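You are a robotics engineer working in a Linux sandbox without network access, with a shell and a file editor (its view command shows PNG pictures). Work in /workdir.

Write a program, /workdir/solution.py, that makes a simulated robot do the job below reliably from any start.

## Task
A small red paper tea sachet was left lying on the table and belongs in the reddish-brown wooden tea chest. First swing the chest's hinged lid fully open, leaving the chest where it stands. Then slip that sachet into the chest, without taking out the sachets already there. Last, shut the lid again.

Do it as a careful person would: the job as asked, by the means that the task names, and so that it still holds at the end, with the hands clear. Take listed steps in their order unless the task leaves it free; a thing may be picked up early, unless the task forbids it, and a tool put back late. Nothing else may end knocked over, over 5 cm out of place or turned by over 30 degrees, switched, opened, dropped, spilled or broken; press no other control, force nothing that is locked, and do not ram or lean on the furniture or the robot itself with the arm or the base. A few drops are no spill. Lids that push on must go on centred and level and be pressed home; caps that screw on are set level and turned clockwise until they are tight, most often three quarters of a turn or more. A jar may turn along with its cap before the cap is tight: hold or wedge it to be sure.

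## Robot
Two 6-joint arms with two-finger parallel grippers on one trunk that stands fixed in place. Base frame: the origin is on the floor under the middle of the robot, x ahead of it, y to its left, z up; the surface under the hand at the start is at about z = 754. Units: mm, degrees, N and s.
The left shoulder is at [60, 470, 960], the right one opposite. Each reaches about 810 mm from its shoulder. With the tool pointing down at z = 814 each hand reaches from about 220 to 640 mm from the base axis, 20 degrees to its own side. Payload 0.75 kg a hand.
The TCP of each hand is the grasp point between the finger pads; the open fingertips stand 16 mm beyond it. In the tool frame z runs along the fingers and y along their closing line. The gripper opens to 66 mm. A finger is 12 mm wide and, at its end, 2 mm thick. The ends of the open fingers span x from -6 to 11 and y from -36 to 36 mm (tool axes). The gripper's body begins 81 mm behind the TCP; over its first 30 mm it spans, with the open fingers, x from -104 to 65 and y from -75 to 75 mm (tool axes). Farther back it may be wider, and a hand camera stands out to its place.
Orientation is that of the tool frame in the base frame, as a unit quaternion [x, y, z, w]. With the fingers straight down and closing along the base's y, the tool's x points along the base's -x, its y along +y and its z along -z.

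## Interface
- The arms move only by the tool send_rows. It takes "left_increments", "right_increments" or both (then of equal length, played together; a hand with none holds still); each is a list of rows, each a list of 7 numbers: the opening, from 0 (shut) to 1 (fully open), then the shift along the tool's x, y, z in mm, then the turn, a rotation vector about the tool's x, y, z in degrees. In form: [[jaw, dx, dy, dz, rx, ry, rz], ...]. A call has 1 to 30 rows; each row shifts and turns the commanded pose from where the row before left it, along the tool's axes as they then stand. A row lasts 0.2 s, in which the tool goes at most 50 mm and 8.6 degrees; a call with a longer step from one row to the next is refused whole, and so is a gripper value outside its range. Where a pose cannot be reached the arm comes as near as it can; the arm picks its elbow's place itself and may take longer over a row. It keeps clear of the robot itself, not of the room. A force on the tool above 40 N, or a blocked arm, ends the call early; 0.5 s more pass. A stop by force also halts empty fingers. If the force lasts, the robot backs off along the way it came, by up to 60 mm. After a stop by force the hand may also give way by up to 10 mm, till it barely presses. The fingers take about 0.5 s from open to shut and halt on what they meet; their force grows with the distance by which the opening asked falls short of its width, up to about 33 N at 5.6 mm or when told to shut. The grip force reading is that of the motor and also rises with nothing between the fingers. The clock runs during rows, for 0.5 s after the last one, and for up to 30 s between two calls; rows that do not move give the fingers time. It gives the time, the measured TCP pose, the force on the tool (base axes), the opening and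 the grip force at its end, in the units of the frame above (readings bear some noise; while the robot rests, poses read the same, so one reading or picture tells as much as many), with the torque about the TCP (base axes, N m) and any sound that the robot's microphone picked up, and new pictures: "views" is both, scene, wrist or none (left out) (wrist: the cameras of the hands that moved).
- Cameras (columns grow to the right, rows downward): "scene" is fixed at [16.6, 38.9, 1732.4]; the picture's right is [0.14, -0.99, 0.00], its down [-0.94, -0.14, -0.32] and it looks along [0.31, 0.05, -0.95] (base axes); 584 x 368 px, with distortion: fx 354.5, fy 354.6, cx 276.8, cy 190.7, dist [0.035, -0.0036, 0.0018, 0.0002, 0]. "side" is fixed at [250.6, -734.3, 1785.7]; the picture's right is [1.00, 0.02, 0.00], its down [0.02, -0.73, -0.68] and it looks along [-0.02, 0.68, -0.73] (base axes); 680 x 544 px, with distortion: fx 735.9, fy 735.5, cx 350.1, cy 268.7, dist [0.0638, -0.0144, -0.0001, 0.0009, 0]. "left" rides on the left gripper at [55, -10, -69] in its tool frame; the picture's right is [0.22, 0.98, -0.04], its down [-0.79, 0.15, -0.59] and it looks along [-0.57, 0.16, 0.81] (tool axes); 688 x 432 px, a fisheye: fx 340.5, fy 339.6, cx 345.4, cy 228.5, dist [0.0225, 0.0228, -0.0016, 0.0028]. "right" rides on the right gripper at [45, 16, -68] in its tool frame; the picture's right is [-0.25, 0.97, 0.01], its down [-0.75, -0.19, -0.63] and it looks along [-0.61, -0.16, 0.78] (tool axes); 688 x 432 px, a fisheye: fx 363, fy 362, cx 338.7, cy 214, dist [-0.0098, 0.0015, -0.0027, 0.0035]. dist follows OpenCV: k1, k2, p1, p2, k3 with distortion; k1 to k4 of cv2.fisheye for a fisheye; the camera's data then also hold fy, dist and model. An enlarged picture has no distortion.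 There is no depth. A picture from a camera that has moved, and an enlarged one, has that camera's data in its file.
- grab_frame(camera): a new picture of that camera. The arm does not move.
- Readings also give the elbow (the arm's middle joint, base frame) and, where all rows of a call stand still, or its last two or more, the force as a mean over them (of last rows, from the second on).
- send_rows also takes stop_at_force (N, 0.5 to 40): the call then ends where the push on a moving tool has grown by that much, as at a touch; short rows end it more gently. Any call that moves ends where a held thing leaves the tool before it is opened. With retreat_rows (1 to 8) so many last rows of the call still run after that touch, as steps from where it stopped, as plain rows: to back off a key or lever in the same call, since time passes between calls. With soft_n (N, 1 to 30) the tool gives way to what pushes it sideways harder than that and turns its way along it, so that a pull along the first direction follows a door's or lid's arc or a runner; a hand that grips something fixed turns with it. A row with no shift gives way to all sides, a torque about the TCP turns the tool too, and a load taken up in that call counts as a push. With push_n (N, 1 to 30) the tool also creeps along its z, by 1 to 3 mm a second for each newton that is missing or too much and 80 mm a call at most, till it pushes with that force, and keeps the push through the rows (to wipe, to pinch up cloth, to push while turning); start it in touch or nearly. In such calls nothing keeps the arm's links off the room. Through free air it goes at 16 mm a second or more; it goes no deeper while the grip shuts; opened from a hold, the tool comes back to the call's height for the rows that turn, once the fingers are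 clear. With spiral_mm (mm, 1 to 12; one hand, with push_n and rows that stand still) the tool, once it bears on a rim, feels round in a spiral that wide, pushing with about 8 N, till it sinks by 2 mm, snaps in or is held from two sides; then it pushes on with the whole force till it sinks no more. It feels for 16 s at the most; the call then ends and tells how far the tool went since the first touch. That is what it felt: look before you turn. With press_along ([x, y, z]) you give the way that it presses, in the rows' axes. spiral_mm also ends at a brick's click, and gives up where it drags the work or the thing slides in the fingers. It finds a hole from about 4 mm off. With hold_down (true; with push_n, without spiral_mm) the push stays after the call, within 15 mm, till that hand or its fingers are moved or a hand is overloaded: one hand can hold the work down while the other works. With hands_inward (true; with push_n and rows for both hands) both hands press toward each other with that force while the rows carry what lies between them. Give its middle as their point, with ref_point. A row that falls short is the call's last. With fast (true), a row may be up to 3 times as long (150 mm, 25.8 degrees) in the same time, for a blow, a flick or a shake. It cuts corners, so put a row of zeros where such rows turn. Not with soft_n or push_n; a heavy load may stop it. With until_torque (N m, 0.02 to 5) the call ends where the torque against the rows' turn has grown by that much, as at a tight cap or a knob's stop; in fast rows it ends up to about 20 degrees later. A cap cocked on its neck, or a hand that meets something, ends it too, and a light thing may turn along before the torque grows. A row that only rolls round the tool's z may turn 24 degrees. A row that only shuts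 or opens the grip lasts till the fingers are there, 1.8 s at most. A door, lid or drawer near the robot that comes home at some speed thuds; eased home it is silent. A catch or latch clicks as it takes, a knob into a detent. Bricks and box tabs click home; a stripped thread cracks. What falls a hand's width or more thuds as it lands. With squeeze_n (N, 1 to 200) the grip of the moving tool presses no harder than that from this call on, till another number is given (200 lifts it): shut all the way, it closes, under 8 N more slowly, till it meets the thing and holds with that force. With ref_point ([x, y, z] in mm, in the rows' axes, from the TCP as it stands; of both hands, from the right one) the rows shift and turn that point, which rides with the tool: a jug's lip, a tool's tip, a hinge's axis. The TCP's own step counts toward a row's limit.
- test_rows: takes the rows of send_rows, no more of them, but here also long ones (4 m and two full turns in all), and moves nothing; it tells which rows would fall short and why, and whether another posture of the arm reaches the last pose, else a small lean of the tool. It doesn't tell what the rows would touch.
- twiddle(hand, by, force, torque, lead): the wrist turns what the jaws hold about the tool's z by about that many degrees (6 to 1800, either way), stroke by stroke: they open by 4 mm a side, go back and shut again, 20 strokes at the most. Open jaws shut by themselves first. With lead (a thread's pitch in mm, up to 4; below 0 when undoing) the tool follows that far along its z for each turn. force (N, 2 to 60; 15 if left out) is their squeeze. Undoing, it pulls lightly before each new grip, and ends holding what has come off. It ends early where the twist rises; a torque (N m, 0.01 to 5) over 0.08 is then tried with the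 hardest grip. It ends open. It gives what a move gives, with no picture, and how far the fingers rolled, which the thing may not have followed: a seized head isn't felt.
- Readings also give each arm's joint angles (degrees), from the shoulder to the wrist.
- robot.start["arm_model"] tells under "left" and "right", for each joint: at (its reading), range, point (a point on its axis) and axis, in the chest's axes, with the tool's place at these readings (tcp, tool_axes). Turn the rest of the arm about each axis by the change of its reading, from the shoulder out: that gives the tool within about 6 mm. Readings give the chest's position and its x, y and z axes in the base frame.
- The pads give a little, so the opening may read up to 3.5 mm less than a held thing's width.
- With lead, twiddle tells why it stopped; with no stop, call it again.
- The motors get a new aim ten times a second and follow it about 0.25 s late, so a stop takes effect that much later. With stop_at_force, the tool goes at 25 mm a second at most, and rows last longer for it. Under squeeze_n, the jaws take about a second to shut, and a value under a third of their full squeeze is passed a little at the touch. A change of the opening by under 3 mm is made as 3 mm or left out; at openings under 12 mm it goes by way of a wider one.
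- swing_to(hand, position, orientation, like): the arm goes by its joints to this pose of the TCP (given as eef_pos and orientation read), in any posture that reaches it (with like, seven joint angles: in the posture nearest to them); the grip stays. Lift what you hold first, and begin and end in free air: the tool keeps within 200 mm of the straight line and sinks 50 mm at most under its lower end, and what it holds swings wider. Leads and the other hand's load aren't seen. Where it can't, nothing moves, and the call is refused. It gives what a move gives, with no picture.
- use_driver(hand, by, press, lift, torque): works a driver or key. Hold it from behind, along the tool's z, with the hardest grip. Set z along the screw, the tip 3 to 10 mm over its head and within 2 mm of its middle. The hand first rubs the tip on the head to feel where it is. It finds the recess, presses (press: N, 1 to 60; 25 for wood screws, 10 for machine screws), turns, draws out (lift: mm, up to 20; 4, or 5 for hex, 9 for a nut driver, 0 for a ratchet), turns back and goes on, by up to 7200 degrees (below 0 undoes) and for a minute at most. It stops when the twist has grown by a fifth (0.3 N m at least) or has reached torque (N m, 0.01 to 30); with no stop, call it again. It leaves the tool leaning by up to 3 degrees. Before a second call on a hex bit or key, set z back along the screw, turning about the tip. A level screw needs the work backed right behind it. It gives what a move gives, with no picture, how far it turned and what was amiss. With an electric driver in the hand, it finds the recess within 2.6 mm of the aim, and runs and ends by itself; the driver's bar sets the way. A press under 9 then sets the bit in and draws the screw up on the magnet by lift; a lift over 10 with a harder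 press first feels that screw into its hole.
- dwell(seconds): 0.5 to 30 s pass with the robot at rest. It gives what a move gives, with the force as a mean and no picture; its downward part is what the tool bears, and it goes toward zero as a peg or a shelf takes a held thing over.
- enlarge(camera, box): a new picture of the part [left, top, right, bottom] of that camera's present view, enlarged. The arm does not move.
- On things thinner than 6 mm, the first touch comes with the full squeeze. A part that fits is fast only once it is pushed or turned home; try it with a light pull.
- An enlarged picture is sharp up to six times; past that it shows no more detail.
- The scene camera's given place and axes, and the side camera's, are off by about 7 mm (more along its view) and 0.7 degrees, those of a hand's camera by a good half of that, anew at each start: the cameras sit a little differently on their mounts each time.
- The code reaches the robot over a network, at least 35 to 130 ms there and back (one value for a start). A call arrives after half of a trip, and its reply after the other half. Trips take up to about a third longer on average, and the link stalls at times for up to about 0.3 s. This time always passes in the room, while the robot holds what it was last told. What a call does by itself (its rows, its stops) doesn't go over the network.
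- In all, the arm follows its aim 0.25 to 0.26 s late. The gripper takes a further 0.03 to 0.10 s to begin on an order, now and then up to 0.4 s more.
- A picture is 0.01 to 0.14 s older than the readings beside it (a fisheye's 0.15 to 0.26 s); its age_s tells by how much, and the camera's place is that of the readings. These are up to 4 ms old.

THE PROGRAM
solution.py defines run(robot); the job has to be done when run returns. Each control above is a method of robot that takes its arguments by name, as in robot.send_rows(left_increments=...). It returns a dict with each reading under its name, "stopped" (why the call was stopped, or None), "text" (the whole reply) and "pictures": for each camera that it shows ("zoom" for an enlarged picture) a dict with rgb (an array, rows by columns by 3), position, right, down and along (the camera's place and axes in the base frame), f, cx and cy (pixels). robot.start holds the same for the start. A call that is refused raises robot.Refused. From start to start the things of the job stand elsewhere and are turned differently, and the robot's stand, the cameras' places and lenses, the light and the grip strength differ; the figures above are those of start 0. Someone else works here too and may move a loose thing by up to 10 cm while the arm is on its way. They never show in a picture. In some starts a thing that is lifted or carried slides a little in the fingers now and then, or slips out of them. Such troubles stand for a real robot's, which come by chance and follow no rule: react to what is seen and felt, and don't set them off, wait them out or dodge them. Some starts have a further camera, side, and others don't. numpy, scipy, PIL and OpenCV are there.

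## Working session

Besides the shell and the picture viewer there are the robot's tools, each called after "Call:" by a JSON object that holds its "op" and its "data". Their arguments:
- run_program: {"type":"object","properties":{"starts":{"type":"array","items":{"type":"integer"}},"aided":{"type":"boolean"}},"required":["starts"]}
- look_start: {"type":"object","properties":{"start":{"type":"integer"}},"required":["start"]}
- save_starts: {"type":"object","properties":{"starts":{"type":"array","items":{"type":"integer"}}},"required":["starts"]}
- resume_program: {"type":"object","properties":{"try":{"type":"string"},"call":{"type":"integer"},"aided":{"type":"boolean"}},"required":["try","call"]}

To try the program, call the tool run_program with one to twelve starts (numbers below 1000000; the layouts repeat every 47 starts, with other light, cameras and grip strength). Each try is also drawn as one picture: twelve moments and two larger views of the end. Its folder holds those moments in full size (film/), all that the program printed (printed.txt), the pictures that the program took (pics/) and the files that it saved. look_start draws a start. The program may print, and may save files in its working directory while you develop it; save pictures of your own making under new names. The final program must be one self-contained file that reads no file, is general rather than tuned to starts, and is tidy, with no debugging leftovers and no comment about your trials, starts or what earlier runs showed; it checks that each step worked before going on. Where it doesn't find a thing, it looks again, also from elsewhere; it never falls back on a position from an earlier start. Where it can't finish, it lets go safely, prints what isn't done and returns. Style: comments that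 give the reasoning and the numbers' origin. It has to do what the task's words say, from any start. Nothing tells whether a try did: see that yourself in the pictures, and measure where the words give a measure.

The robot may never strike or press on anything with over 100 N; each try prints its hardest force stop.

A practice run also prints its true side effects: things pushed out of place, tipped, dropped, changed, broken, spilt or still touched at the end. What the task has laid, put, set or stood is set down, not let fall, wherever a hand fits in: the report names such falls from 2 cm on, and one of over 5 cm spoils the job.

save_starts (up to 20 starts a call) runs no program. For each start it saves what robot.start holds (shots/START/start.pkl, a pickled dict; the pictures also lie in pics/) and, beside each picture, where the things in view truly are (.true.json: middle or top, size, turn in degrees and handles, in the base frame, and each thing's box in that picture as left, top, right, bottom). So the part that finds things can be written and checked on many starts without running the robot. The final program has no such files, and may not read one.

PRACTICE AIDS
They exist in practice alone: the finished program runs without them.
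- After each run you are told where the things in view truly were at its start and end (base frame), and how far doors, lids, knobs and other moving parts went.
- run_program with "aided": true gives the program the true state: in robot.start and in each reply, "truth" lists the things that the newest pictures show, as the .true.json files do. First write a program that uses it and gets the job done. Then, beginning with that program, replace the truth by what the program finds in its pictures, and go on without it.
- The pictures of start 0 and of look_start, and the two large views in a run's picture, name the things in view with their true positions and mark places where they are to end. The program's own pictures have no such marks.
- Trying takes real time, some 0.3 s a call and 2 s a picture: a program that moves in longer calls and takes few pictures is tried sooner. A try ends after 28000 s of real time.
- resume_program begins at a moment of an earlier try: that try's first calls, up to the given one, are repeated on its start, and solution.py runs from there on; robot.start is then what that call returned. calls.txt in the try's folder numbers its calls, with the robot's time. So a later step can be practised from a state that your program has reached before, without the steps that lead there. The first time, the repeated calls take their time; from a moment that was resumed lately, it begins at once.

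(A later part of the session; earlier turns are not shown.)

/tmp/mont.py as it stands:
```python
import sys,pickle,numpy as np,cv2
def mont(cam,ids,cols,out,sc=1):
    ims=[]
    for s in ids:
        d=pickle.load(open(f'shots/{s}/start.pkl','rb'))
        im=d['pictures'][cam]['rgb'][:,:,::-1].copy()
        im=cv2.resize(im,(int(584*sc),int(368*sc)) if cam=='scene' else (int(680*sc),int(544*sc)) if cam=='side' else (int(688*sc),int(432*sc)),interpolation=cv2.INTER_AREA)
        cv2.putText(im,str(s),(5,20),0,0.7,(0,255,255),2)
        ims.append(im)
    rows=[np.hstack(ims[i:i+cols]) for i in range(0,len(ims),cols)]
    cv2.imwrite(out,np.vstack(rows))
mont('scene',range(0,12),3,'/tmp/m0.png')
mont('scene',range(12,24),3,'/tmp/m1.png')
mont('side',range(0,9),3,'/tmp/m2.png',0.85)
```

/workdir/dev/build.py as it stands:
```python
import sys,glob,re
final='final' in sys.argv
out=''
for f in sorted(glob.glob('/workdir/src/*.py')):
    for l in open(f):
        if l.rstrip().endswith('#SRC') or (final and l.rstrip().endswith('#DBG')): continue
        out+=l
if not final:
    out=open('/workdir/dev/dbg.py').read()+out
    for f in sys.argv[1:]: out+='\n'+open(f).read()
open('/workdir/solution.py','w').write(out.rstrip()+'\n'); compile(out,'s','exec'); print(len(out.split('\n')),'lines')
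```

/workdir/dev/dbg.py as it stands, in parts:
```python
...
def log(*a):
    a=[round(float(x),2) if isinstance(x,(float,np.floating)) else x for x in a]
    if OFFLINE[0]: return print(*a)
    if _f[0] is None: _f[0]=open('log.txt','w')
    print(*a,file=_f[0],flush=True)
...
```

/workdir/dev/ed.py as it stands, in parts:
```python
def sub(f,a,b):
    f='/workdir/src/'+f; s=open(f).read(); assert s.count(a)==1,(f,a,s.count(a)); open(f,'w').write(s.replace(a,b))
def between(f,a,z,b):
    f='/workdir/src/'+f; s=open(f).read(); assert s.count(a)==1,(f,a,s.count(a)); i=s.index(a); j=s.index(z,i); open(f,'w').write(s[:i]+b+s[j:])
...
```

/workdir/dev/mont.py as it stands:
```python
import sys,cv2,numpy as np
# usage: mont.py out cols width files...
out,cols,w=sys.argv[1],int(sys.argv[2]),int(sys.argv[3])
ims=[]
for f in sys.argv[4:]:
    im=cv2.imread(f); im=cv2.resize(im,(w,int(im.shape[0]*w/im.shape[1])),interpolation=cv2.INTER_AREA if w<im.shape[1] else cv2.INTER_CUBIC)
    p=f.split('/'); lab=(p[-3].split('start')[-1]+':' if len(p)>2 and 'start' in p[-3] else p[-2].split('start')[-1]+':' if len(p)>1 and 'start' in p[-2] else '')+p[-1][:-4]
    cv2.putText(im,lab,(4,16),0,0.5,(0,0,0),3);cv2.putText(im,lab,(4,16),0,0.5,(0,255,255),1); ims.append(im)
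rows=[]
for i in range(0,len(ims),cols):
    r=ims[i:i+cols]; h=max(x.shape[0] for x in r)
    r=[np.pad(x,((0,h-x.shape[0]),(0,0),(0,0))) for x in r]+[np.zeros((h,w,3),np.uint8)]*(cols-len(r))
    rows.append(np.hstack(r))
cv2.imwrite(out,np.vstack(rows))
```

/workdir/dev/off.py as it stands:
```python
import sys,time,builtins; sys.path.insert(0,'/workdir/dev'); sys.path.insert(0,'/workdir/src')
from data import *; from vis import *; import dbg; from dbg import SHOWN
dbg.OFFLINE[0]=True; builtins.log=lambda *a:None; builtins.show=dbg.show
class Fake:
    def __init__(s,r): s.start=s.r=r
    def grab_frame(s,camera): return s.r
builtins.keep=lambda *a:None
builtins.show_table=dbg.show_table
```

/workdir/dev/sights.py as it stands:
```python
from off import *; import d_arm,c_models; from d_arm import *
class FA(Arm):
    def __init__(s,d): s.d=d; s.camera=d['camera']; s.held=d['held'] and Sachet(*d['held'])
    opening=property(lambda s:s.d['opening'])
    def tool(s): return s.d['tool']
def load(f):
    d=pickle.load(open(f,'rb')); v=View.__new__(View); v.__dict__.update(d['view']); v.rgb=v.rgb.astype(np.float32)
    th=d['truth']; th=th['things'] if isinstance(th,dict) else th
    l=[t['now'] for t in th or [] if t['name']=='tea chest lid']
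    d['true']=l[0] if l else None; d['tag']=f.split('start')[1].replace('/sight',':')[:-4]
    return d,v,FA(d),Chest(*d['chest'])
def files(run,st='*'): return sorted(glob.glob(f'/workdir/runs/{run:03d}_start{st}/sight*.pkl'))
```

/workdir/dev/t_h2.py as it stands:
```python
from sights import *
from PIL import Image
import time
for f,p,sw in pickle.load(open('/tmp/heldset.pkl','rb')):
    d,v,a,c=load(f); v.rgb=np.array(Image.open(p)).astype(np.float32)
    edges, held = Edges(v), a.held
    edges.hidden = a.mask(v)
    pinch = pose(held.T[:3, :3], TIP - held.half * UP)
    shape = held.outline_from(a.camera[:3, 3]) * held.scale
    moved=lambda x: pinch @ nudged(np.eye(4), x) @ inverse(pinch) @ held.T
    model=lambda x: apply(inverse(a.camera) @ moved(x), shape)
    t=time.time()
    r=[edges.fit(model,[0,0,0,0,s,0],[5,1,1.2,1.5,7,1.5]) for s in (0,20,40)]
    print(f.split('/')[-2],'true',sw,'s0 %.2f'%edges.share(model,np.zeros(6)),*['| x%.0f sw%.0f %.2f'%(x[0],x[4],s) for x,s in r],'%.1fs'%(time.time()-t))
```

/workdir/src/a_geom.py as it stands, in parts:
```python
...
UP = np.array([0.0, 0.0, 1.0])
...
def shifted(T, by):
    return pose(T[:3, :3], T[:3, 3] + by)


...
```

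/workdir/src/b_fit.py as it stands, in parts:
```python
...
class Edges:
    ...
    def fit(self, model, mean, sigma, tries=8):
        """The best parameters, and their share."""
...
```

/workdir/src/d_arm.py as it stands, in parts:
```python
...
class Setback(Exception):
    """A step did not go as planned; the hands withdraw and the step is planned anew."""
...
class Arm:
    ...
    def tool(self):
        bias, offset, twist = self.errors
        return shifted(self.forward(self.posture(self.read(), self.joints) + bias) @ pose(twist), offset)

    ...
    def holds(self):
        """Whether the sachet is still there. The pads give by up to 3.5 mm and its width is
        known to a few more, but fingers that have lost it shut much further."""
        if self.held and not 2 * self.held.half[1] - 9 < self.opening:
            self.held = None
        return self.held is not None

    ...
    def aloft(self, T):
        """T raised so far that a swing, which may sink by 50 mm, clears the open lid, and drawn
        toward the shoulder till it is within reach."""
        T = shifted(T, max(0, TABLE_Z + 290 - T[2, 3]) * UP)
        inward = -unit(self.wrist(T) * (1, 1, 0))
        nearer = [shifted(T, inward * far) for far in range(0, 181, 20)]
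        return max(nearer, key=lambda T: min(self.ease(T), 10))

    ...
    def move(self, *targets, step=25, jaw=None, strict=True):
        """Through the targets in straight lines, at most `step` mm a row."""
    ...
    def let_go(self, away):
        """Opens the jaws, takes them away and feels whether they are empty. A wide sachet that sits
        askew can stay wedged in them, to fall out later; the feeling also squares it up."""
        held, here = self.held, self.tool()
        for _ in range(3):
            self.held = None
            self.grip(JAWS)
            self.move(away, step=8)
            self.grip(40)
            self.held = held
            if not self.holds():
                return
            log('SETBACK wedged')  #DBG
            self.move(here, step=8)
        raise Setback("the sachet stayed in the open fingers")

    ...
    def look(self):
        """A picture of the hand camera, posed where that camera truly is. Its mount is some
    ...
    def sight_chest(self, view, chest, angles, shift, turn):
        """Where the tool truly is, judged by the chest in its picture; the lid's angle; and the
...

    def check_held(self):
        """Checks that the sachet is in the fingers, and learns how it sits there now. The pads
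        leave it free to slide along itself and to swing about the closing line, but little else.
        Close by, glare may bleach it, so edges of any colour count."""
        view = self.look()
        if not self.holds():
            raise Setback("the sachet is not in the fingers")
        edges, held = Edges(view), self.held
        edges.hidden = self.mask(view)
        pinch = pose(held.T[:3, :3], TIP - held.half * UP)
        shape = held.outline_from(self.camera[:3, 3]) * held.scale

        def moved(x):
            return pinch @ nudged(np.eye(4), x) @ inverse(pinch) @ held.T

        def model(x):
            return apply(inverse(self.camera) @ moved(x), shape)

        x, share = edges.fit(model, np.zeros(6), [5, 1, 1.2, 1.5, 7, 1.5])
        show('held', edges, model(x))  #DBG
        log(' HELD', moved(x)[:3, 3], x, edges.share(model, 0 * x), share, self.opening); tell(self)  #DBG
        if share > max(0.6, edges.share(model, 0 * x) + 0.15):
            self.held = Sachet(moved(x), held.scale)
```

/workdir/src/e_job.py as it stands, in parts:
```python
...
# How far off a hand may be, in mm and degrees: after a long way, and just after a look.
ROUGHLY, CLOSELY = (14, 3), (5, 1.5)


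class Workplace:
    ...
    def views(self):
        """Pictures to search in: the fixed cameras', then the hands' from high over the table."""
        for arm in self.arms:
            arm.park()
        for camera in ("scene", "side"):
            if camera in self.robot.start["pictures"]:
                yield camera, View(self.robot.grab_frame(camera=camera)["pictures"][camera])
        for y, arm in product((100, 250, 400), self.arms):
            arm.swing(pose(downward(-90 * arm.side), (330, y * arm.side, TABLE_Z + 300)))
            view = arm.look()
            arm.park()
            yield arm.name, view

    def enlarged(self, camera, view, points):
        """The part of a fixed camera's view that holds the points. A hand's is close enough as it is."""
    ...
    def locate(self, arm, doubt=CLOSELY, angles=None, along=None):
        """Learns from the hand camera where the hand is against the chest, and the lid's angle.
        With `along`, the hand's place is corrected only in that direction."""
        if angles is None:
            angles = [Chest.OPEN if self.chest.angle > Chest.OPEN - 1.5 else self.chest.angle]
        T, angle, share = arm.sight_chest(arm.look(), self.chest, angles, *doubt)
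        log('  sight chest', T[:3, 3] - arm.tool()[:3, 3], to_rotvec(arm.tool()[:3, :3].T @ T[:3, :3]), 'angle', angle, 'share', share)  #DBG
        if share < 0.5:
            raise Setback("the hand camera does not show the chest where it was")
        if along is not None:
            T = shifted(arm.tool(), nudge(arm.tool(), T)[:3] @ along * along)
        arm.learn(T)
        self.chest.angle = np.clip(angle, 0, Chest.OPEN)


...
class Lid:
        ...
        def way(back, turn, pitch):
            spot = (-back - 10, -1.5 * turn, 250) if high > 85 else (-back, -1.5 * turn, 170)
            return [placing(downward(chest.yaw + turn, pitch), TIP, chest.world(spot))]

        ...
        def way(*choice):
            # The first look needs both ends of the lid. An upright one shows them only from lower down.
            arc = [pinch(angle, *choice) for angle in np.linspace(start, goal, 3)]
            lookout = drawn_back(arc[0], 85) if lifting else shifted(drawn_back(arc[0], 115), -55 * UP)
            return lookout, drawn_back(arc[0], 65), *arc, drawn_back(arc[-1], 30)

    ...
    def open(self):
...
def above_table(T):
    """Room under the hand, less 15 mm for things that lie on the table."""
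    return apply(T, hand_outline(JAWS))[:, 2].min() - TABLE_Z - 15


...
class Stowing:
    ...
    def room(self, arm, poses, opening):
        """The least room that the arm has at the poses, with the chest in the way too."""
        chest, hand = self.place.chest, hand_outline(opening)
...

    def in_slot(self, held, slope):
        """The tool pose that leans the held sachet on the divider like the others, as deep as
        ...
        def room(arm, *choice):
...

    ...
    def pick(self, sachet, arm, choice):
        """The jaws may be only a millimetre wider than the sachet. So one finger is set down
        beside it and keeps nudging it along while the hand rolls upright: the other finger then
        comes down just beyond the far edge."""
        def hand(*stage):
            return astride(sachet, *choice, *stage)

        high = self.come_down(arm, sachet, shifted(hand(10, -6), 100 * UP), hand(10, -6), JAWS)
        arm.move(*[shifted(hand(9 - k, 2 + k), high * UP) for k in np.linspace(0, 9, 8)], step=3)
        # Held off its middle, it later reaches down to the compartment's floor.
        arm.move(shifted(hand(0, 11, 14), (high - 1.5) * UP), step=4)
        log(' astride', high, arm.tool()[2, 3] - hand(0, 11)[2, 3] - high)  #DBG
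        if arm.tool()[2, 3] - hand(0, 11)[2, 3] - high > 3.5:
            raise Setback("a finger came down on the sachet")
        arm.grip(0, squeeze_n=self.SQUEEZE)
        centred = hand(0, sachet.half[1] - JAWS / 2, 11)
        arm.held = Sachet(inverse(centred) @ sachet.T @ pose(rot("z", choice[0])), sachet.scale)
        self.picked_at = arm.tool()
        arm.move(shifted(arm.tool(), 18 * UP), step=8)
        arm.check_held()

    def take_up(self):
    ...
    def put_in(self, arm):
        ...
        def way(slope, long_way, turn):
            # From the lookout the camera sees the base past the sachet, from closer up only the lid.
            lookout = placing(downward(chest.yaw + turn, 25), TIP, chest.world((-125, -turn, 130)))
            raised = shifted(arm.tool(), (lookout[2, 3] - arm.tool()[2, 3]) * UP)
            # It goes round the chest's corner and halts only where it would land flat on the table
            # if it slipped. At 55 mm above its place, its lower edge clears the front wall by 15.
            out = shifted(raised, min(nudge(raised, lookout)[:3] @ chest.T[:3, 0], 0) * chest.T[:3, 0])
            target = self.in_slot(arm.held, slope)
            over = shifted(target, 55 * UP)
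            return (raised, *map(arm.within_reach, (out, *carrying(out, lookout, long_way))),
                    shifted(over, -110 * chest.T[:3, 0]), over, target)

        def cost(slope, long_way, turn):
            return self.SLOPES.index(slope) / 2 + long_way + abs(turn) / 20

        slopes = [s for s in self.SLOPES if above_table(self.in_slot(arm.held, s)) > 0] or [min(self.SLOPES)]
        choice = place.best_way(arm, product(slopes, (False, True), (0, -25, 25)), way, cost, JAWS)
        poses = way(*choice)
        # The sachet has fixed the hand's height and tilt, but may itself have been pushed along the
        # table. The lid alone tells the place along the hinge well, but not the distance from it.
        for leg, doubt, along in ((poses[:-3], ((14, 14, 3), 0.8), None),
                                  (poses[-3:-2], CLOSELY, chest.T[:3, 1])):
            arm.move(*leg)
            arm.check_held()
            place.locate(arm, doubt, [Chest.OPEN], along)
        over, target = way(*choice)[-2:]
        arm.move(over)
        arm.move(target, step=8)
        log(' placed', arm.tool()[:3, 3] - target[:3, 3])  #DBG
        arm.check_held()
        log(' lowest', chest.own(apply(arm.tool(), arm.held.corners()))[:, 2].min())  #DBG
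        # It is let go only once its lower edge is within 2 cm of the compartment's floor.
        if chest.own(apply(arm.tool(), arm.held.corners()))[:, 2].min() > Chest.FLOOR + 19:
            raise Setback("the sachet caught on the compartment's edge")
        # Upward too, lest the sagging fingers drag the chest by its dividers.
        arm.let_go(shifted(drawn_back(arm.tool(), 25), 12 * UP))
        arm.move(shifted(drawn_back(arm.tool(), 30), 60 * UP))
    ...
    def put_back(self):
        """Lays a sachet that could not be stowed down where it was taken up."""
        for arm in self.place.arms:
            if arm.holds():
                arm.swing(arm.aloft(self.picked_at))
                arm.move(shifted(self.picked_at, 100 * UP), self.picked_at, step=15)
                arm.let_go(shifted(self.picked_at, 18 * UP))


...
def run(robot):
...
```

```bash
cd /workdir/dev && sed -e 's/r=\[edges.fit(model,\[0,0,0,0,s,0\],\[5,1,1.2,1.5,7,1.5\]) for s in (0,20,40)\]/r=[edges.fit(model,[0,0,0,0,s,0],[5 if s==0 else 1.5,1,1.2,1.5,7 if s==0 else 5,1.5]) for s in (0,30,45)]/' t_h2.py > t_h3.py && python3 t_h3.py | awk '{ if ($13>0.7 || $17>0.7) print }'; python3 - <<'E'
import pickle,subprocess
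S=pickle.load(open('/tmp/heldset.pkl','rb'))
fs=[p for f,p,s in S if f.split('/')[-2] in('020_start12','020_start16','023_start30','024_start75','027_start12','021_start6')]
print(fs); subprocess.run(['python3','mont.py','/tmp/m.jpg','3','450',*fs])
E
```

```text
020_start16 true -2.0 s0 0.43 | x1 sw1 0.43 | x-0 sw46 0.48 | x-9 sw55 0.90 0.2s
021_start6 true nan s0 0.07 | x3 sw14 0.82 | x3 sw14 0.82 | x1 sw24 0.61 0.2s
023_start30 true 10.0 s0 0.27 | x-12 sw-11 0.58 | x-0 sw34 0.52 | x3 sw43 0.80 0.2s
024_start75 true nan s0 0.29 | x2 sw20 0.85 | x3 sw21 0.84 | x0 sw34 0.59 0.2s
025_start70 true nan s0 0.70 | x0 sw1 0.74 | x2 sw12 0.71 | x2 sw30 0.45 0.2s
025_start80 true nan s0 0.44 | x0 sw3 0.71 | x3 sw16 0.71 | x-0 sw43 0.35 0.1s
029_start83 true nan s0 0.49 | x1 sw2 0.72 | x6 sw24 0.72 | x-1 sw44 0.58 0.2s
030_start17 true nan s0 0.49 | x2 sw3 0.74 | x4 sw23 0.71 | x-1 sw42 0.45 0.2s
030_start8 true 34.0 s0 0.11 | x-5 sw11 0.63 | x1 sw36 0.91 | x1 sw36 0.90 0.1s
['/workdir/runs/020_start12/pics/118_right.png', '/workdir/runs/020_start16/pics/175_right.png', '/workdir/runs/021_start6/pics/134_right.png', '/workdir/runs/023_start30/pics/285_left.png', '/workdir/runs/024_start75/pics/119_left.png', '/workdir/runs/027_start12/pics/115_right.png']
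```

View /tmp/m.jpg

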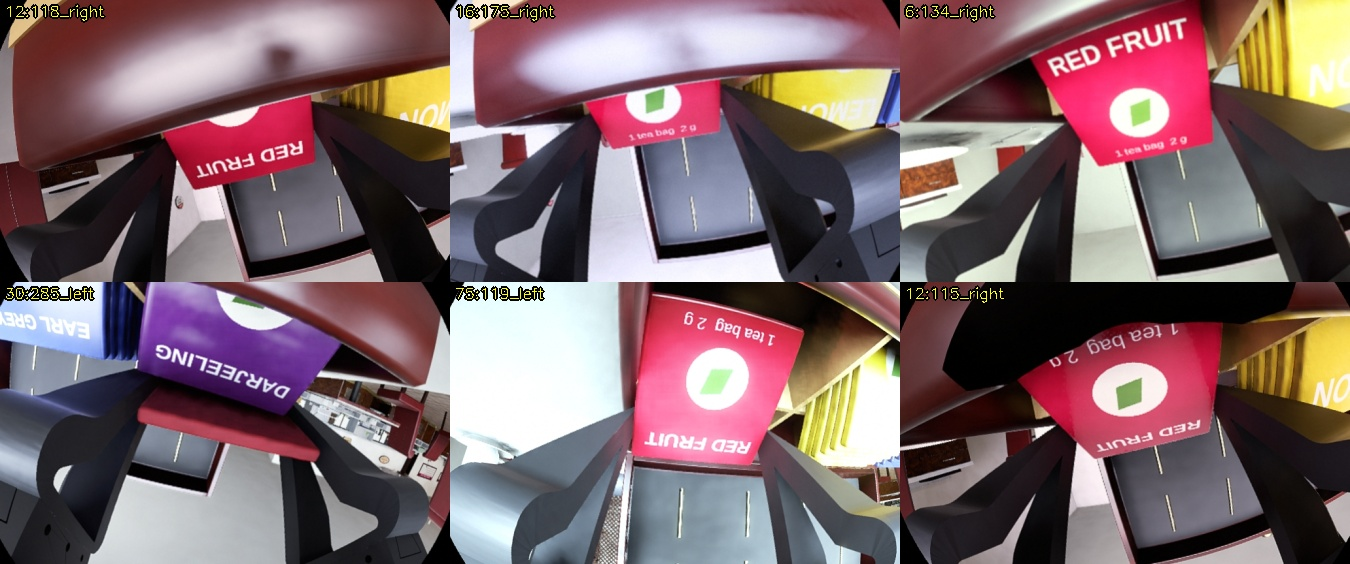

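```bash
cd /workdir && awk '/plan push_shut/{f=1} f' runs/030_start8/log.txt | grep -E "sight chest|TRUTH" | cut -c1-150 | tail -22; echo; grep -n -A14 "plan hold_chest" runs/030_start26/log.txt | head -40 | cut -c1-330
```

```text
   TRUTH chest moved [-7.  -4.   0.  -1.7] lid 3.2 sachet [442.0, 211.0, 787.0] -91.0 0 58.0
   TRUTH chest moved [-7.  -4.   0.  -1.7] lid 3.2 sachet [442.0, 211.0, 787.0] -91.0 0 58.0
  sight chest [ 1.  -0.3  1.5] [-0.3  0.8  0.1] angle 3.85 share 0.79
   TRUTH chest moved [-7.  -4.   0.  -1.7] lid 3.2 sachet [442.0, 211.0, 787.0] -91.0 0 58.0
  sight chest [-4.   0.2 -6. ] [ 0.  -1.9  0. ] angle 2.16 share 0.77
   TRUTH chest moved [-7.  -4.   0.  -1.7] lid 3.2 sachet [442.0, 211.0, 787.0] -91.0 0 58.0
   TRUTH chest moved [-7.  -4.   0.  -1.7] lid 3.2 sachet [442.0, 211.0, 787.0] -91.0 0 58.0
  sight chest [-3.1 -0.7 -4.8] [-0.5 -1.2  0.3] angle 2.73 share 0.82
   TRUTH chest moved [-7.  -4.   0.  -1.7] lid 3.2 sachet [442.0, 211.0, 787.0] -91.0 0 58.0
  sight chest [-0.3  0.2 -0. ] [ 0.   0.1 -0. ] angle 2.32 share 0.78
   TRUTH chest moved [-7.  -4.   0.  -1.7] lid 3.2 sachet [442.0, 211.0, 787.0] -91.0 0 58.0
   TRUTH chest moved [-7.  -4.   0.  -1.7] lid 3.2 sachet [442.0, 211.0, 787.0] -91.0 0 58.0
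  sight chest [-2.5 -0.3 -3.5] [-0.1 -0.9  0. ] angle 2.82 share 0.81
   TRUTH chest moved [-7.  -4.   0.  -1.7] lid 3.2 sachet [442.0, 211.0, 787.0] -91.0 0 58.0
  sight chest [-0.2  0.4 -0. ] [ 0.  -0.1  0. ] angle 2.76 share 0.8
   TRUTH chest moved [-7.  -4.   0.  -1.7] lid 3.2 sachet [442.0, 211.0, 787.0] -91.0 0 58.0
   TRUTH chest moved [-7.  -4.   0.  -1.7] lid 3.2 sachet [442.0, 211.0, 787.0] -91.0 0 58.0
  sight chest [-1.7  0.9 -3.3] [ 0.2 -0.4  0.2] angle 1.07 share 0.71
   TRUTH chest moved [-7.  -4.   0.  -1.7] lid 3.2 sachet [442.0, 211.0, 787.0] -91.0 0 58.0
  sight chest [-0.3 -3.5 -2.2] [-0.7 -0.5 -0.3] angle 0.42 share 0.71
   TRUTH chest moved [-7.  -4.   0.  -1.7] lid 3.2 sachet [442.0, 211.0, 787.0] -91.0 0 58.0
   TRUTH chest moved [-7.  -4.   0.  -1.7] lid 3.2 sachet [442.0, 211.0, 787.0] -91.0 0 58.0

34:plan hold_chest right 18.06 (-45, 12, 70, 60)
35-  swing r 32.7 [ 267.2 -212.6 1033.4] [ 1.9 -0.3 -7.2] [ 50. -34. 146.   5.  10.  -5.] None
36-STOP None ['clock: 33.8', "right hand out of reach, approached as far as the arm can: row 3 (row 3: the arm can't take that pose from this posture; short by 21.0 mm and 1.0 degrees)", "right joints allow a turn about the tool's z of: [300.0, -220.0]"]
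37-  move r 33.8 [421.4 -24.6 884. ] err [-120.4 -150.5  129.2] [0.6 1.5 0.3] F [-7.1, -10.7, -0.4] op 45.1 q [ 51. -21. 141.  10.   2. -10.]
38-  camera right [-4.6 -0.1  2.3  0.1 -0.6 -0.5] 0.72
39-   [fit05]
40-  sight chest [-9.1 -9.8 -5.1] [-1.3  2.8  3.2] angle 48.26 share 0.72
41:plan hold_chest right 14.13 (-45, 12, 100, 60)
42-STOP None ['clock: 36.7', "right hand out of reach, approached as far as the arm can: row 1 (row 1: the arm can't take that pose from this posture; short by 25.0 mm and 4.0 degrees)", "right joints allow a turn about the tool's z of: [290.0, -230.0]"]
43-  move r 36.7 [452.9  16.5 829. ] err [-160.8 -200.3  178.3] [24.7  3.2 19.3] F [-7.7, -10.1, -0.4] op 45.1 q [ 51. -21. 141.   9.   1.  -9.]
44-  camera right [-4.4 -0.2  2.1  0.1 -0.6 -0.5] 0.71
45-   [fit06]
46-  sight chest [ 0.   0.3 -0.6] [ 0.2 -0.  -0.1] angle 48.23 share 0.71
47-  grip 40.6 0 {'squeeze_n': 20} 0.0 14.4
48-STOP None ['clock: 41.6', "right hand out of reach, approached as far as the arm can: row 2 (row 2: the arm can't take that pose from this posture; short by 4.0 mm and 1.0 degrees)", "right joints allow a turn about the tool's z of: [350.0, -350.0]"]
49-  move r 41.6 [452.4  13.  790.9] err [-151.8 -194.   204.2] [26.2  4.9 18.5] F [-8.6, -8.9, -0.9] op 0.0 q [ 51. -18. 140.   9.   0. -11.]
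50- held [-151.8 -194.   204.2] [-8.6, -8.9, -0.9]
51-   TRUTH chest moved [1. 0. 0. 0.] lid 48.0 sachet [355.0, -1.0, 750.0] 88.0 0 57.0
52-  move r 44.3 [ 233.5 -263.  1170.5] err [0.2 2.6 2.1] [-0.7 -0.5 -0.5] F [-0.7, 3.2, -8.7] op 0.0 q [ 51. -48. 124.  -2.  46.   0.]
53-  move r 45.1 [ 233.7 -260.4 1172.6] err [-0.7 -0.1  2.9] [-0.5 -0.3 -0.2] F [-1.8, 3.0, -5.5] op 0.0 q [ 50. -48. 123.  -1.  46.  -1.]
54-  swing r 46.8 [ 278.9 -450.6 1071.9] [-1.6  1.2 -4.3] [  7. -28. 115.  -2.  90.   5.] None
55- let go
--
69:plan hold_chest right 16.87 (-45, 12, 70, 65)
70-  swing r 61.4 [ 334.6 -130.2 1039.7] [ 1.2 -0.8 -1.2] [ 51. -12. 132.   2.  -7.  -5.] None
71-  move r 63.8 [419.8 -26.7 879.6] err [-0.8 -0.5 -1.4] [ 0.   0.4 -0.2] F [-7.9, -11.6, 5.4] op 44.8 q [ 51.  31. 109.  -1. -28.  -2.]
72-  camera right [-4.6  0.2  3.1  0.2 -0.6 -0.4] 0.8
73-   [fit08]
74-  sight chest [-1.7  4.5 -7.4] [-0.6 -0.6 -0.9] angle 47.55 share 0.7
75:plan hold_chest right 18.45 (-45, 12, 70, 65)
76-  move r 66.9 [453.8  15.7 829.2] err [-3.1 -0.1 -3.3] [-0.3  0.3  0. ] F [-10.8, -12.8, 5.6] op 44.8 q [ 51.  44.  95.  -1. -25.  -1.]
77-   [fit09]
78-  sight chest [1.2 1.3 0.2] [ 0.4 -0.  -0.5] angle 46.67 share 0.62
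79-  grip 70.9 0 {'squeeze_n': 20} 0.0 2.2
80-  move r 72.5 [451.9  13.4 790.9] err [ 2.   4.1 12.2] [-0.2 -1.8 -0.2] F [-4.2, -4.8, 13.8] op 0.0 q [ 50.  48.  94.  -3. -30.   0.]
81- held [ 2.   4.1 12.2] [-4.2, -4.8, 13.8]
82-   TRUTH chest moved [2. 1. 0. 0.] lid 47.9 sachet [355.0, -1.0, 750.0] 88.0 0 57.0
83-plan push_open left 23.75 (-40, 0, 55)
84-  move l 75.1 [439.8 123.7 899. ] err [ 0.1  0.7 -1.6] [0.  0.2 0.2] F [3.4, -0.7, 5.1] op 0.0 q [  54.   20.  117. -107.   27.  129.]
85-  move l 78.5 [560.9  82.8 928.3] err [-2.  -0.7 -4.4] [0.4 0.5 0. ] F [-15.0, 10.9, 3.3] op 0.0 q [ 45.  33.  87. -76.  20.  90.]
```

```bash
cd /workdir/dev && cat ed.py && cat > /tmp/e1.py <<'E'
import sys; sys.path.insert(0,'/workdir/dev')
from ed import *
sub(D,'''    def check_held(self):
''','''    def check_held(self, view):
''')
sub(D,'''        view = self.look()
        if not self.holds():
            raise Setback("the sachet is not in the fingers")''','''        if not self.holds():
            raise Setback("the sachet is not in the fingers")''')
sub(D,'''        x, share = edges.fit(model, np.zeros(6), [5, 1, 1.2, 1.5, 7, 1.5])
''','''        x, share = edges.fit(model, np.zeros(6), [5, 1, 1.2, 1.5, 7, 1.5])
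        # If it has caught on something, it has swung much further. That takes good evidence,
        # because the rim of a wall that hides its end can pass for that end.
        for swing in (30, 45):
            swung, evidence = edges.fit(model, [0, 0, 0, 0, swing, 0], [1.5, 1, 1.2, 1.5, 5, 1.5])
            if evidence > max(share, 0.8) and abs(swung[0]) < 5:
                x, share = swung, evidence
''')
sub(J,'''        T, angle, share = arm.sight_chest(arm.look(), self.chest, angles, *doubt)
''','''        view = arm.look()
        if arm.held:
            arm.check_held(view)
        T, angle, share = arm.sight_chest(view, self.chest, angles, *doubt)
''')
sub(J,'''        arm.move(shifted(arm.tool(), 18 * UP), step=8)
        arm.check_held()''','''        arm.move(shifted(arm.tool(), 18 * UP), step=8)
        arm.check_held(arm.look())''')
sub(J,'''            # It goes round the chest's corner and halts only where it would land flat on the table
            # if it slipped. At 55 mm above its place, its lower edge clears the front wall by 15.''',
'''            # It goes round the chest's corner, where it would land flat on the table if it slipped.
            # At 55 mm above its place, its lower edge clears the front wall by 15.''')
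sub(J,'''        slopes = [s for s in self.SLOPES if above_table(self.in_slot(arm.held, s)) > 0] or [min(self.SLOPES)]
''','''        room = {slope: above_table(self.in_slot(arm.held, slope)) for slope in self.SLOPES}
        if max(room.values()) < -10:
            self.put_back()
            raise Setback("the sachet has swung too far in the fingers and must be taken anew")
        slopes = [slope for slope in room if room[slope] >= min(max(room.values()), 0)]
''')
sub(J,'''((poses[:-3], ((14, 14, 3), 0.8), None),
                                  (poses[-3:-2], CLOSELY, chest.T[:3, 1])):
            arm.move(*leg)
            arm.check_held()
''','''((poses[:-3], ((14, 14, 3), 0.8), None),
                                  (poses[-3:-1], CLOSELY, chest.T[:3, 1])):
            arm.move(*leg)
''')
sub(J,'''        arm.move(over)
        arm.move(target, step=8)
''','''        if FORCE and not getattr(self, 'forced', 0): self.forced = 1; over, target = (shifted(T, chest.T[:3, :3] @ FORCE[int(abs(chest.yaw) * 1000) % len(FORCE)]) for T in (over, target)); log('FORCED', int(abs(chest.yaw) * 1000) % len(FORCE))  #DBG
        arm.move(over, target, step=8)
''')
sub(J,'''        arm.check_held()
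        log(' lowest\'''','''        arm.check_held(arm.look())
        log(' lowest\'''')
sub(J,'''                arm.swing(arm.aloft(self.picked_at))
''','''                arm.move(arm.aloft(arm.tool()), strict=False)
                arm.swing(arm.aloft(self.picked_at))
''')
sub(J,'''ROUGHLY, CLOSELY = (14, 3), (5, 1.5)
''','''ROUGHLY, CLOSELY = (14, 3), (5, 1.5)
FORCE = [(0, -9, 0), (0, 9, 0)]  #DBG
''')
E
python3 /tmp/e1.py; cd ..; grep -n "check_held" src/*.py dev/t_mc.py; diff <(grep -n -A12 "over, target = way" old/src_026/e_job.py) /dev/null | head -20; grep -n -B3 -A8 "placed" old/src_026/e_job.py; python3 dev/build.py
```

```text
def sub(f,a,b):
    f='/workdir/src/'+f; s=open(f).read(); assert s.count(a)==1,(f,a,s.count(a)); open(f,'w').write(s.replace(a,b))
def between(f,a,z,b):
    f='/workdir/src/'+f; s=open(f).read(); assert s.count(a)==1,(f,a,s.count(a)); i=s.index(a); j=s.index(z,i); open(f,'w').write(s[:i]+b+s[j:])
A,B,C,D,J='a_geom.py','b_fit.py','c_models.py','d_arm.py','e_job.py'
src/d_arm.py:302:    def check_held(self, view):
src/e_job.py:87:            arm.check_held(view)
src/e_job.py:541:        arm.check_held(arm.look())
src/e_job.py:594:        arm.check_held(arm.look())
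dev/t_mc.py:31:Arm._leading=lambda s,q:s.forward(q); Arm.check_held=lambda s:None
576-            place.locate(arm, doubt, [Chest.OPEN], along)
577-        target = self.in_slot(arm.held, choice[0])
578-        arm.move(shifted(target, 45 * UP), target, step=8)
579:        log(' placed', arm.tool()[:3, 3] - target[:3, 3])  #DBG
580-        arm.check_held()
581-        log(' lowest', chest.own(apply(arm.tool(), arm.held.corners()))[:, 2].min())  #DBG
582-        # It is let go only once its lower edge is within 2 cm of the compartment's floor.
583-        if chest.own(apply(arm.tool(), arm.held.corners()))[:, 2].min() > Chest.FLOOR + 19:
584-            raise Setback("the sachet caught on the compartment's edge")
585-        arm.held = None
586-        arm.grip(JAWS)
587-        # Upward too, lest the sagging fingers drag the chest by its dividers.
1567 lines
```

```bash
cd /workdir/dev && cat > /tmp/e2.py <<'E'
import sys; sys.path.insert(0,'/workdir/dev')
from ed import *
between(J,"        over, target = way(*choice)[-2:]\n","        log(' placed'",'''        target = self.in_slot(arm.held, choice[0])
        if FORCE and not getattr(self, 'forced', 0): self.forced = 1; target = shifted(target, chest.T[:3, :3] @ FORCE[int(abs(chest.yaw) * 1000) % len(FORCE)]); log('FORCED', int(abs(chest.yaw) * 1000) % len(FORCE))  #DBG
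        arm.move(shifted(target, 45 * UP), target, step=8)
''')
E
python3 /tmp/e2.py; sed -i 's/Arm.check_held=lambda s:None/Arm.check_held=lambda s,v=None:None/' t_mc.py; cd ..; python3 dev/build.py
```

```text
1567 lines
```

Call:
{"op": "run_program", "data": {"starts": [8,13,20,34,44,55], "aided": true}}

```text
start 8: the program ran to its end; ended at 205 s after 188 calls; force stops 0; side effects: none; picture: runs/031_start8/film.png
truly, at the start (base frame, mm): tea chest lid middle [489.0, 326.0, 826.0], turned to 12.4 degrees (shut 0.0, open 92.0); tea sachet middle [353.0, 129.0, 744.0], turned -61.0 degrees; tea sachet middle [435.0, 431.0, 776.0], turned -91.0 degrees; tea sachet middle [434.0, 361.0, 776.0], turned -91.0 degrees; tea sachet middle [432.0, 293.0, 776.0], turned -91.0 degrees; fork middle [420.0, -226.0, 748.0], turned -98.0 degrees; napkin middle [304.0, -236.0, 742.0], its own corners [[348.0, -140.0, 742.0], [348.0, -141.0, 743.0], [348.0, -329.0, 743.0], [350.0, -329.0, 742.0]], 52% lying open; tea chest middle [482.0, 326.0, 763.0], turned -91.0 degrees; bread plate middle [584.0, -180.0, 752.0], turned 76.0 degrees
truly, at the end (base frame, mm): tea chest lid middle [581.0, 323.0, 859.0], turned to 92.0 degrees (shut 0.0, open 92.0); tea sachet middle [345.0, 141.0, 744.0], turned -62.0 degrees; tea chest top [478.0, 326.0, 747.0], turned -92.0 degrees; tea sachet middle [431.0, 432.0, 776.0], turned -92.0 degrees; tea sachet middle [437.0, 432.0, 776.0], turned -92.0 degrees; tea sachet middle [443.0, 431.0, 776.0], turned -92.0 degrees; tea sachet middle [448.0, 430.0, 776.0], turned -92.0 degrees; tea sachet middle [429.0, 362.0, 776.0], turned -92.0 degrees; tea sachet middle [454.0, 431.0, 776.0], turned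 -92.0 degrees; tea sachet middle [435.0, 361.0, 776.0], turned -92.0 degrees; tea sachet middle [460.0, 430.0, 776.0], turned -92.0 degrees; tea sachet middle [441.0, 362.0, 776.0], turned -92.0 degrees; tea sachet middle [446.0, 362.0, 776.0], turned -92.0 degrees; tea sachet middle [452.0, 361.0, 776.0], turned -92.0 degrees; tea sachet middle [458.0, 362.0, 776.0], turned -92.0 degrees; tea sachet middle [415.0, 290.0, 780.0], turned -92.0 degrees
truly, parts that move: tea chest lid turns from 0 (shut) to 92 (open) degrees: 12.4 at the start, 12.4 to 92 on the way, 92 at the end
Setback while trying to put the sachet into the chest: the sachet caught on the compartment's edge
Setback while trying to put the sachet into the chest: the sachet caught on the compartment's edge
Setback while trying to put the sachet into the chest: the sachet caught on the compartment's edge
Setback while trying to put the sachet into the chest: the sachet caught on the compartment's edge
Setback while trying to put the sachet into the chest: the sachet caught on the compartment's edge
Setback while trying to put the sachet into the chest: the sachet caught on the compartment's edge
Not done: put the sachet into the chest; shut the lid

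start 13: the program ran to its end; ended at 282 s after 259 calls; force stops 0; side effects: none; picture: runs/031_start13/film.png
truly, at the start (base frame, mm): tea chest lid middle [523.0, -3.0, 827.0], turned to 6.2 degrees (shut 0.0, open 92.0); tea sachet middle [352.0, -177.0, 750.0], turned -106.0 degrees; tea sachet middle [479.0, 44.0, 783.0], turned -103.0 degrees; tea sachet middle [462.0, -25.0, 783.0], turned -103.0 degrees; tea sachet middle [496.0, 115.0, 783.0], turned -103.0 degrees; tea chest middle [520.0, -3.0, 770.0], turned -103.0 degrees; napkin middle [255.0, -394.0, 748.0], its own corners [[306.0, -300.0, 748.0], [305.0, -301.0, 749.0], [294.0, -489.0, 749.0], [296.0, -489.0, 748.0]], 52% lying open; fork middle [413.0, -425.0, 754.0], turned -47.0 degrees
truly, at the end (base frame, mm): tea chest lid middle [523.0, -1.0, 823.0], turned to 3.1 degrees (shut 0.0, open 92.0); tea sachet middle [466.0, -111.0, 795.0], turned -102.0 degrees; napkin middle [255.0, -394.0, 748.0], its own corners [[306.0, -300.0, 748.0], [305.0, -301.0, 749.0], [294.0, -489.0, 749.0], [296.0, -489.0, 748.0]], 52% lying open; fork middle [413.0, -425.0, 754.0], turned -47.0 degrees; bread plate middle [543.0, -340.0, 758.0], turned 112.0 degrees
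truly, parts that move: tea chest lid turns from 0 (shut) to 92 (open) degrees: 6.2 at the start, 2.3 to 92 on the way, 3.1 at the end
Not done: shut the lid

start 20: the program ran to its end; ended at 275 s after 224 calls; force stops 0; side effects: none; picture: runs/031_start20/film.png
truly, at the start (base frame, mm): tea chest lid middle [466.0, 135.0, 821.0], turned to -0.0 degrees (shut 0.0, open 92.0); tea sachet middle [301.0, 66.0, 753.0], turned -58.0 degrees; tea chest middle [466.0, 135.0, 773.0], turned -88.0 degrees; fork middle [379.0, -328.0, 757.0], turned -107.0 degrees
truly, at the end (base frame, mm): tea chest lid middle [470.0, 135.0, 821.0], turned to -0.0 degrees (shut 0.0, open 92.0); tea sachet middle [434.0, 29.0, 778.0], turned 92.0 degrees; napkin middle [207.0, -357.0, 751.0], its own corners [[265.0, -268.0, 751.0], [264.0, -269.0, 752.0], [238.0, -456.0, 752.0], [240.0, -456.0, 751.0]], 52% lying open; fork middle [379.0, -328.0, 757.0], turned -107.0 degrees; bread plate middle [492.0, -422.0, 761.0], turned 102.0 degrees
truly, parts that move: tea chest lid turns from 0 (shut) to 92 (open) degrees: -0 at the start, -0 to 92 on the way, -0 at the end
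Setback while trying to put the sachet into the chest: the sachet is no longer where it was
Setback while trying to put the sachet into the chest: the sachet caught on the compartment's edge
Setback while trying to put the sachet into the chest: stopped in row 7 (left hand): the held thing left the tool; the commanded pose is now the measured one
Done: the sachet is in the chest and the lid is shut.

start 34: the program ran to its end; ended at 221 s after 188 calls; force stops 0; side effects: none; picture: runs/031_start34/film.png
truly, at the start (base frame, mm): tea chest lid middle [452.0, 316.0, 824.0], turned to -0.0 degrees (shut 0.0, open 92.0); tea sachet middle [296.0, 181.0, 754.0], turned -34.0 degrees; napkin middle [308.0, -241.0, 753.0], its own corners [[344.0, -141.0, 752.0], [344.0, -142.0, 754.0], [361.0, -330.0, 753.0], [363.0, -329.0, 752.0]], 52% lying open; fork middle [439.0, -169.0, 758.0], turned -90.0 degrees; bread plate middle [602.0, -180.0, 762.0], turned 69.0 degrees
truly, at the end (base frame, mm): tea chest lid middle [559.0, 332.0, 875.0], turned to 92.0 degrees (shut 0.0, open 92.0); tea sachet middle [299.0, 254.0, 754.0], turned -34.0 degrees; tea sachet middle [383.0, 416.0, 789.0], turned -81.0 degrees; tea sachet middle [389.0, 417.0, 788.0], turned -81.0 degrees; tea sachet middle [395.0, 417.0, 788.0], turned -81.0 degrees; tea sachet middle [401.0, 417.0, 788.0], turned -81.0 degrees; tea sachet middle [407.0, 420.0, 788.0], turned -81.0 degrees; tea sachet middle [413.0, 420.0, 788.0], turned -81.0 degrees; tea sachet middle [395.0, 343.0, 789.0], turned -81.0 degrees; tea sachet middle [400.0, 343.0, 788.0], turned -81.0 degrees; tea sachet middle [406.0, 346.0, 788.0], turned -81.0 degrees; tea sachet middle [412.0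, 347.0, 788.0], turned -81.0 degrees; tea sachet middle [418.0, 346.0, 788.0], turned -81.0 degrees; tea sachet middle [424.0, 348.0, 788.0], turned -81.0 degrees; tea sachet middle [406.0, 271.0, 789.0], turned -81.0 degrees; tea sachet middle [412.0, 271.0, 788.0], turned -81.0 degrees
truly, parts that move: tea chest lid turns from 0 (shut) to 92 (open) degrees: -0 at the start, -0 to 92 on the way, 92 at the end
Setback while trying to put the sachet into the chest: the sachet is no longer where it was
Setback while trying to put the sachet into the chest: the sachet caught on the compartment's edge
Setback while trying to put the sachet into the chest: the sachet caught on the compartment's edge
Setback while trying to put the sachet into the chest: the sachet caught on the compartment's edge
Setback while trying to put the sachet into the chest: the sachet caught on the compartment's edge
Setback while trying to put the sachet into the chest: the sachet caught on the compartment's edge
Not done: put the sachet into the chest; shut the lid

start 44: the program ran to its end; ended at 334 s after 277 calls; force stops 0; side effects: tea lemon broken; picture: runs/031_start44/film.png
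truly, at the start (base frame, mm): tea chest lid middle [467.0, 215.0, 823.0], turned to -0.0 degrees (shut 0.0, open 92.0); tea sachet middle [298.0, -23.0, 756.0], turned 23.0 degrees; tea chest middle [467.0, 215.0, 776.0], turned -83.0 degrees; napkin middle [259.0, -297.0, 755.0], its own corners [[306.0, -202.0, 754.0], [305.0, -202.0, 756.0], [302.0, -391.0, 755.0], [305.0, -391.0, 754.0]], 52% lying open; fork middle [415.0, -279.0, 760.0], turned -124.0 degrees
truly, at the end (base frame, mm): tea chest lid middle [462.0, 219.0, 833.0], turned to 7.9 degrees (shut 0.0, open 92.0); tea sachet middle [285.0, -28.0, 756.0], turned 22.0 degrees; tea sachet middle [393.0, 313.0, 789.0], turned -80.0 degrees; napkin middle [259.0, -297.0, 755.0], its own corners [[306.0, -202.0, 754.0], [305.0, -202.0, 756.0], [302.0, -391.0, 755.0], [305.0, -391.0, 754.0]], 52% lying open; fork middle [415.0, -279.0, 760.0], turned -124.0 degrees; tea sachet middle [404.0, 244.0, 789.0], turned -80.0 degrees; bread plate middle [518.0, -345.0, 764.0], turned 89.0 degrees; tea sachet middle [399.0, 174.0, 788.0], turned -80.0 degrees; tea sachet middle [421.0, 177.0, 789.0], turned -80.0 degrees; tea chest middle [459.0, 219.0, 776.0], turned -80.0 degrees
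truly, parts that move: tea chest lid turns from 0 (shut) to 92 (open) degrees: -0 at the start, -0 to 92 on the way, 7.9 at the end
Setback while trying to put the sachet into the chest: the sachet caught on the compartment's edge
Setback while trying to put the sachet into the chest: the sachet caught on the compartment's edge
Setback while trying to put the sachet into the chest: the sachet has swung too far in the fingers and must be taken anew
Not done: shut the lid

start 55: the program ran to its end; ended at 239 s after 216 calls; force stops 0; side effects: none; picture: runs/031_start55/film.png
truly, at the start (base frame, mm): tea chest lid middle [489.0, 326.0, 826.0], turned to 12.4 degrees (shut 0.0, open 92.0); tea sachet middle [353.0, 129.0, 744.0], turned -61.0 degrees; fork middle [420.0, -226.0, 748.0], turned -98.0 degrees; tea sachet middle [434.0, 361.0, 776.0], turned -91.0 degrees; napkin middle [304.0, -236.0, 742.0], its own corners [[348.0, -140.0, 742.0], [348.0, -141.0, 743.0], [348.0, -329.0, 743.0], [350.0, -329.0, 742.0]], 52% lying open; tea sachet middle [435.0, 431.0, 776.0], turned -91.0 degrees; tea sachet middle [432.0, 293.0, 776.0], turned -91.0 degrees; tea chest middle [482.0, 326.0, 763.0], turned -91.0 degrees; bread plate middle [584.0, -180.0, 752.0], turned 76.0 degrees
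truly, at the end (base frame, mm): tea chest lid middle [479.0, 322.0, 810.0], turned to -0.0 degrees (shut 0.0, open 92.0); tea sachet middle [437.0, 215.0, 768.0], turned -91.0 degrees; tea chest middle [479.0, 322.0, 763.0], turned -91.0 degrees; napkin middle [304.0, -236.0, 742.0], its own corners [[348.0, -140.0, 742.0], [348.0, -141.0, 743.0], [348.0, -329.0, 743.0], [350.0, -329.0, 742.0]], 52% lying open; fork middle [420.0, -226.0, 748.0], turned -98.0 degrees
truly, parts that move: tea chest lid turns from 0 (shut) to 92 (open) degrees: 12.4 at the start, -0 to 92 on the way, -0 at the end
Setback while trying to put the sachet into the chest: the sachet caught on the compartment's edge
Setback while trying to put the sachet into the chest: the sachet has swung too far in the fingers and must be taken anew
Done: the sachet is in the chest and the lid is shut.
```

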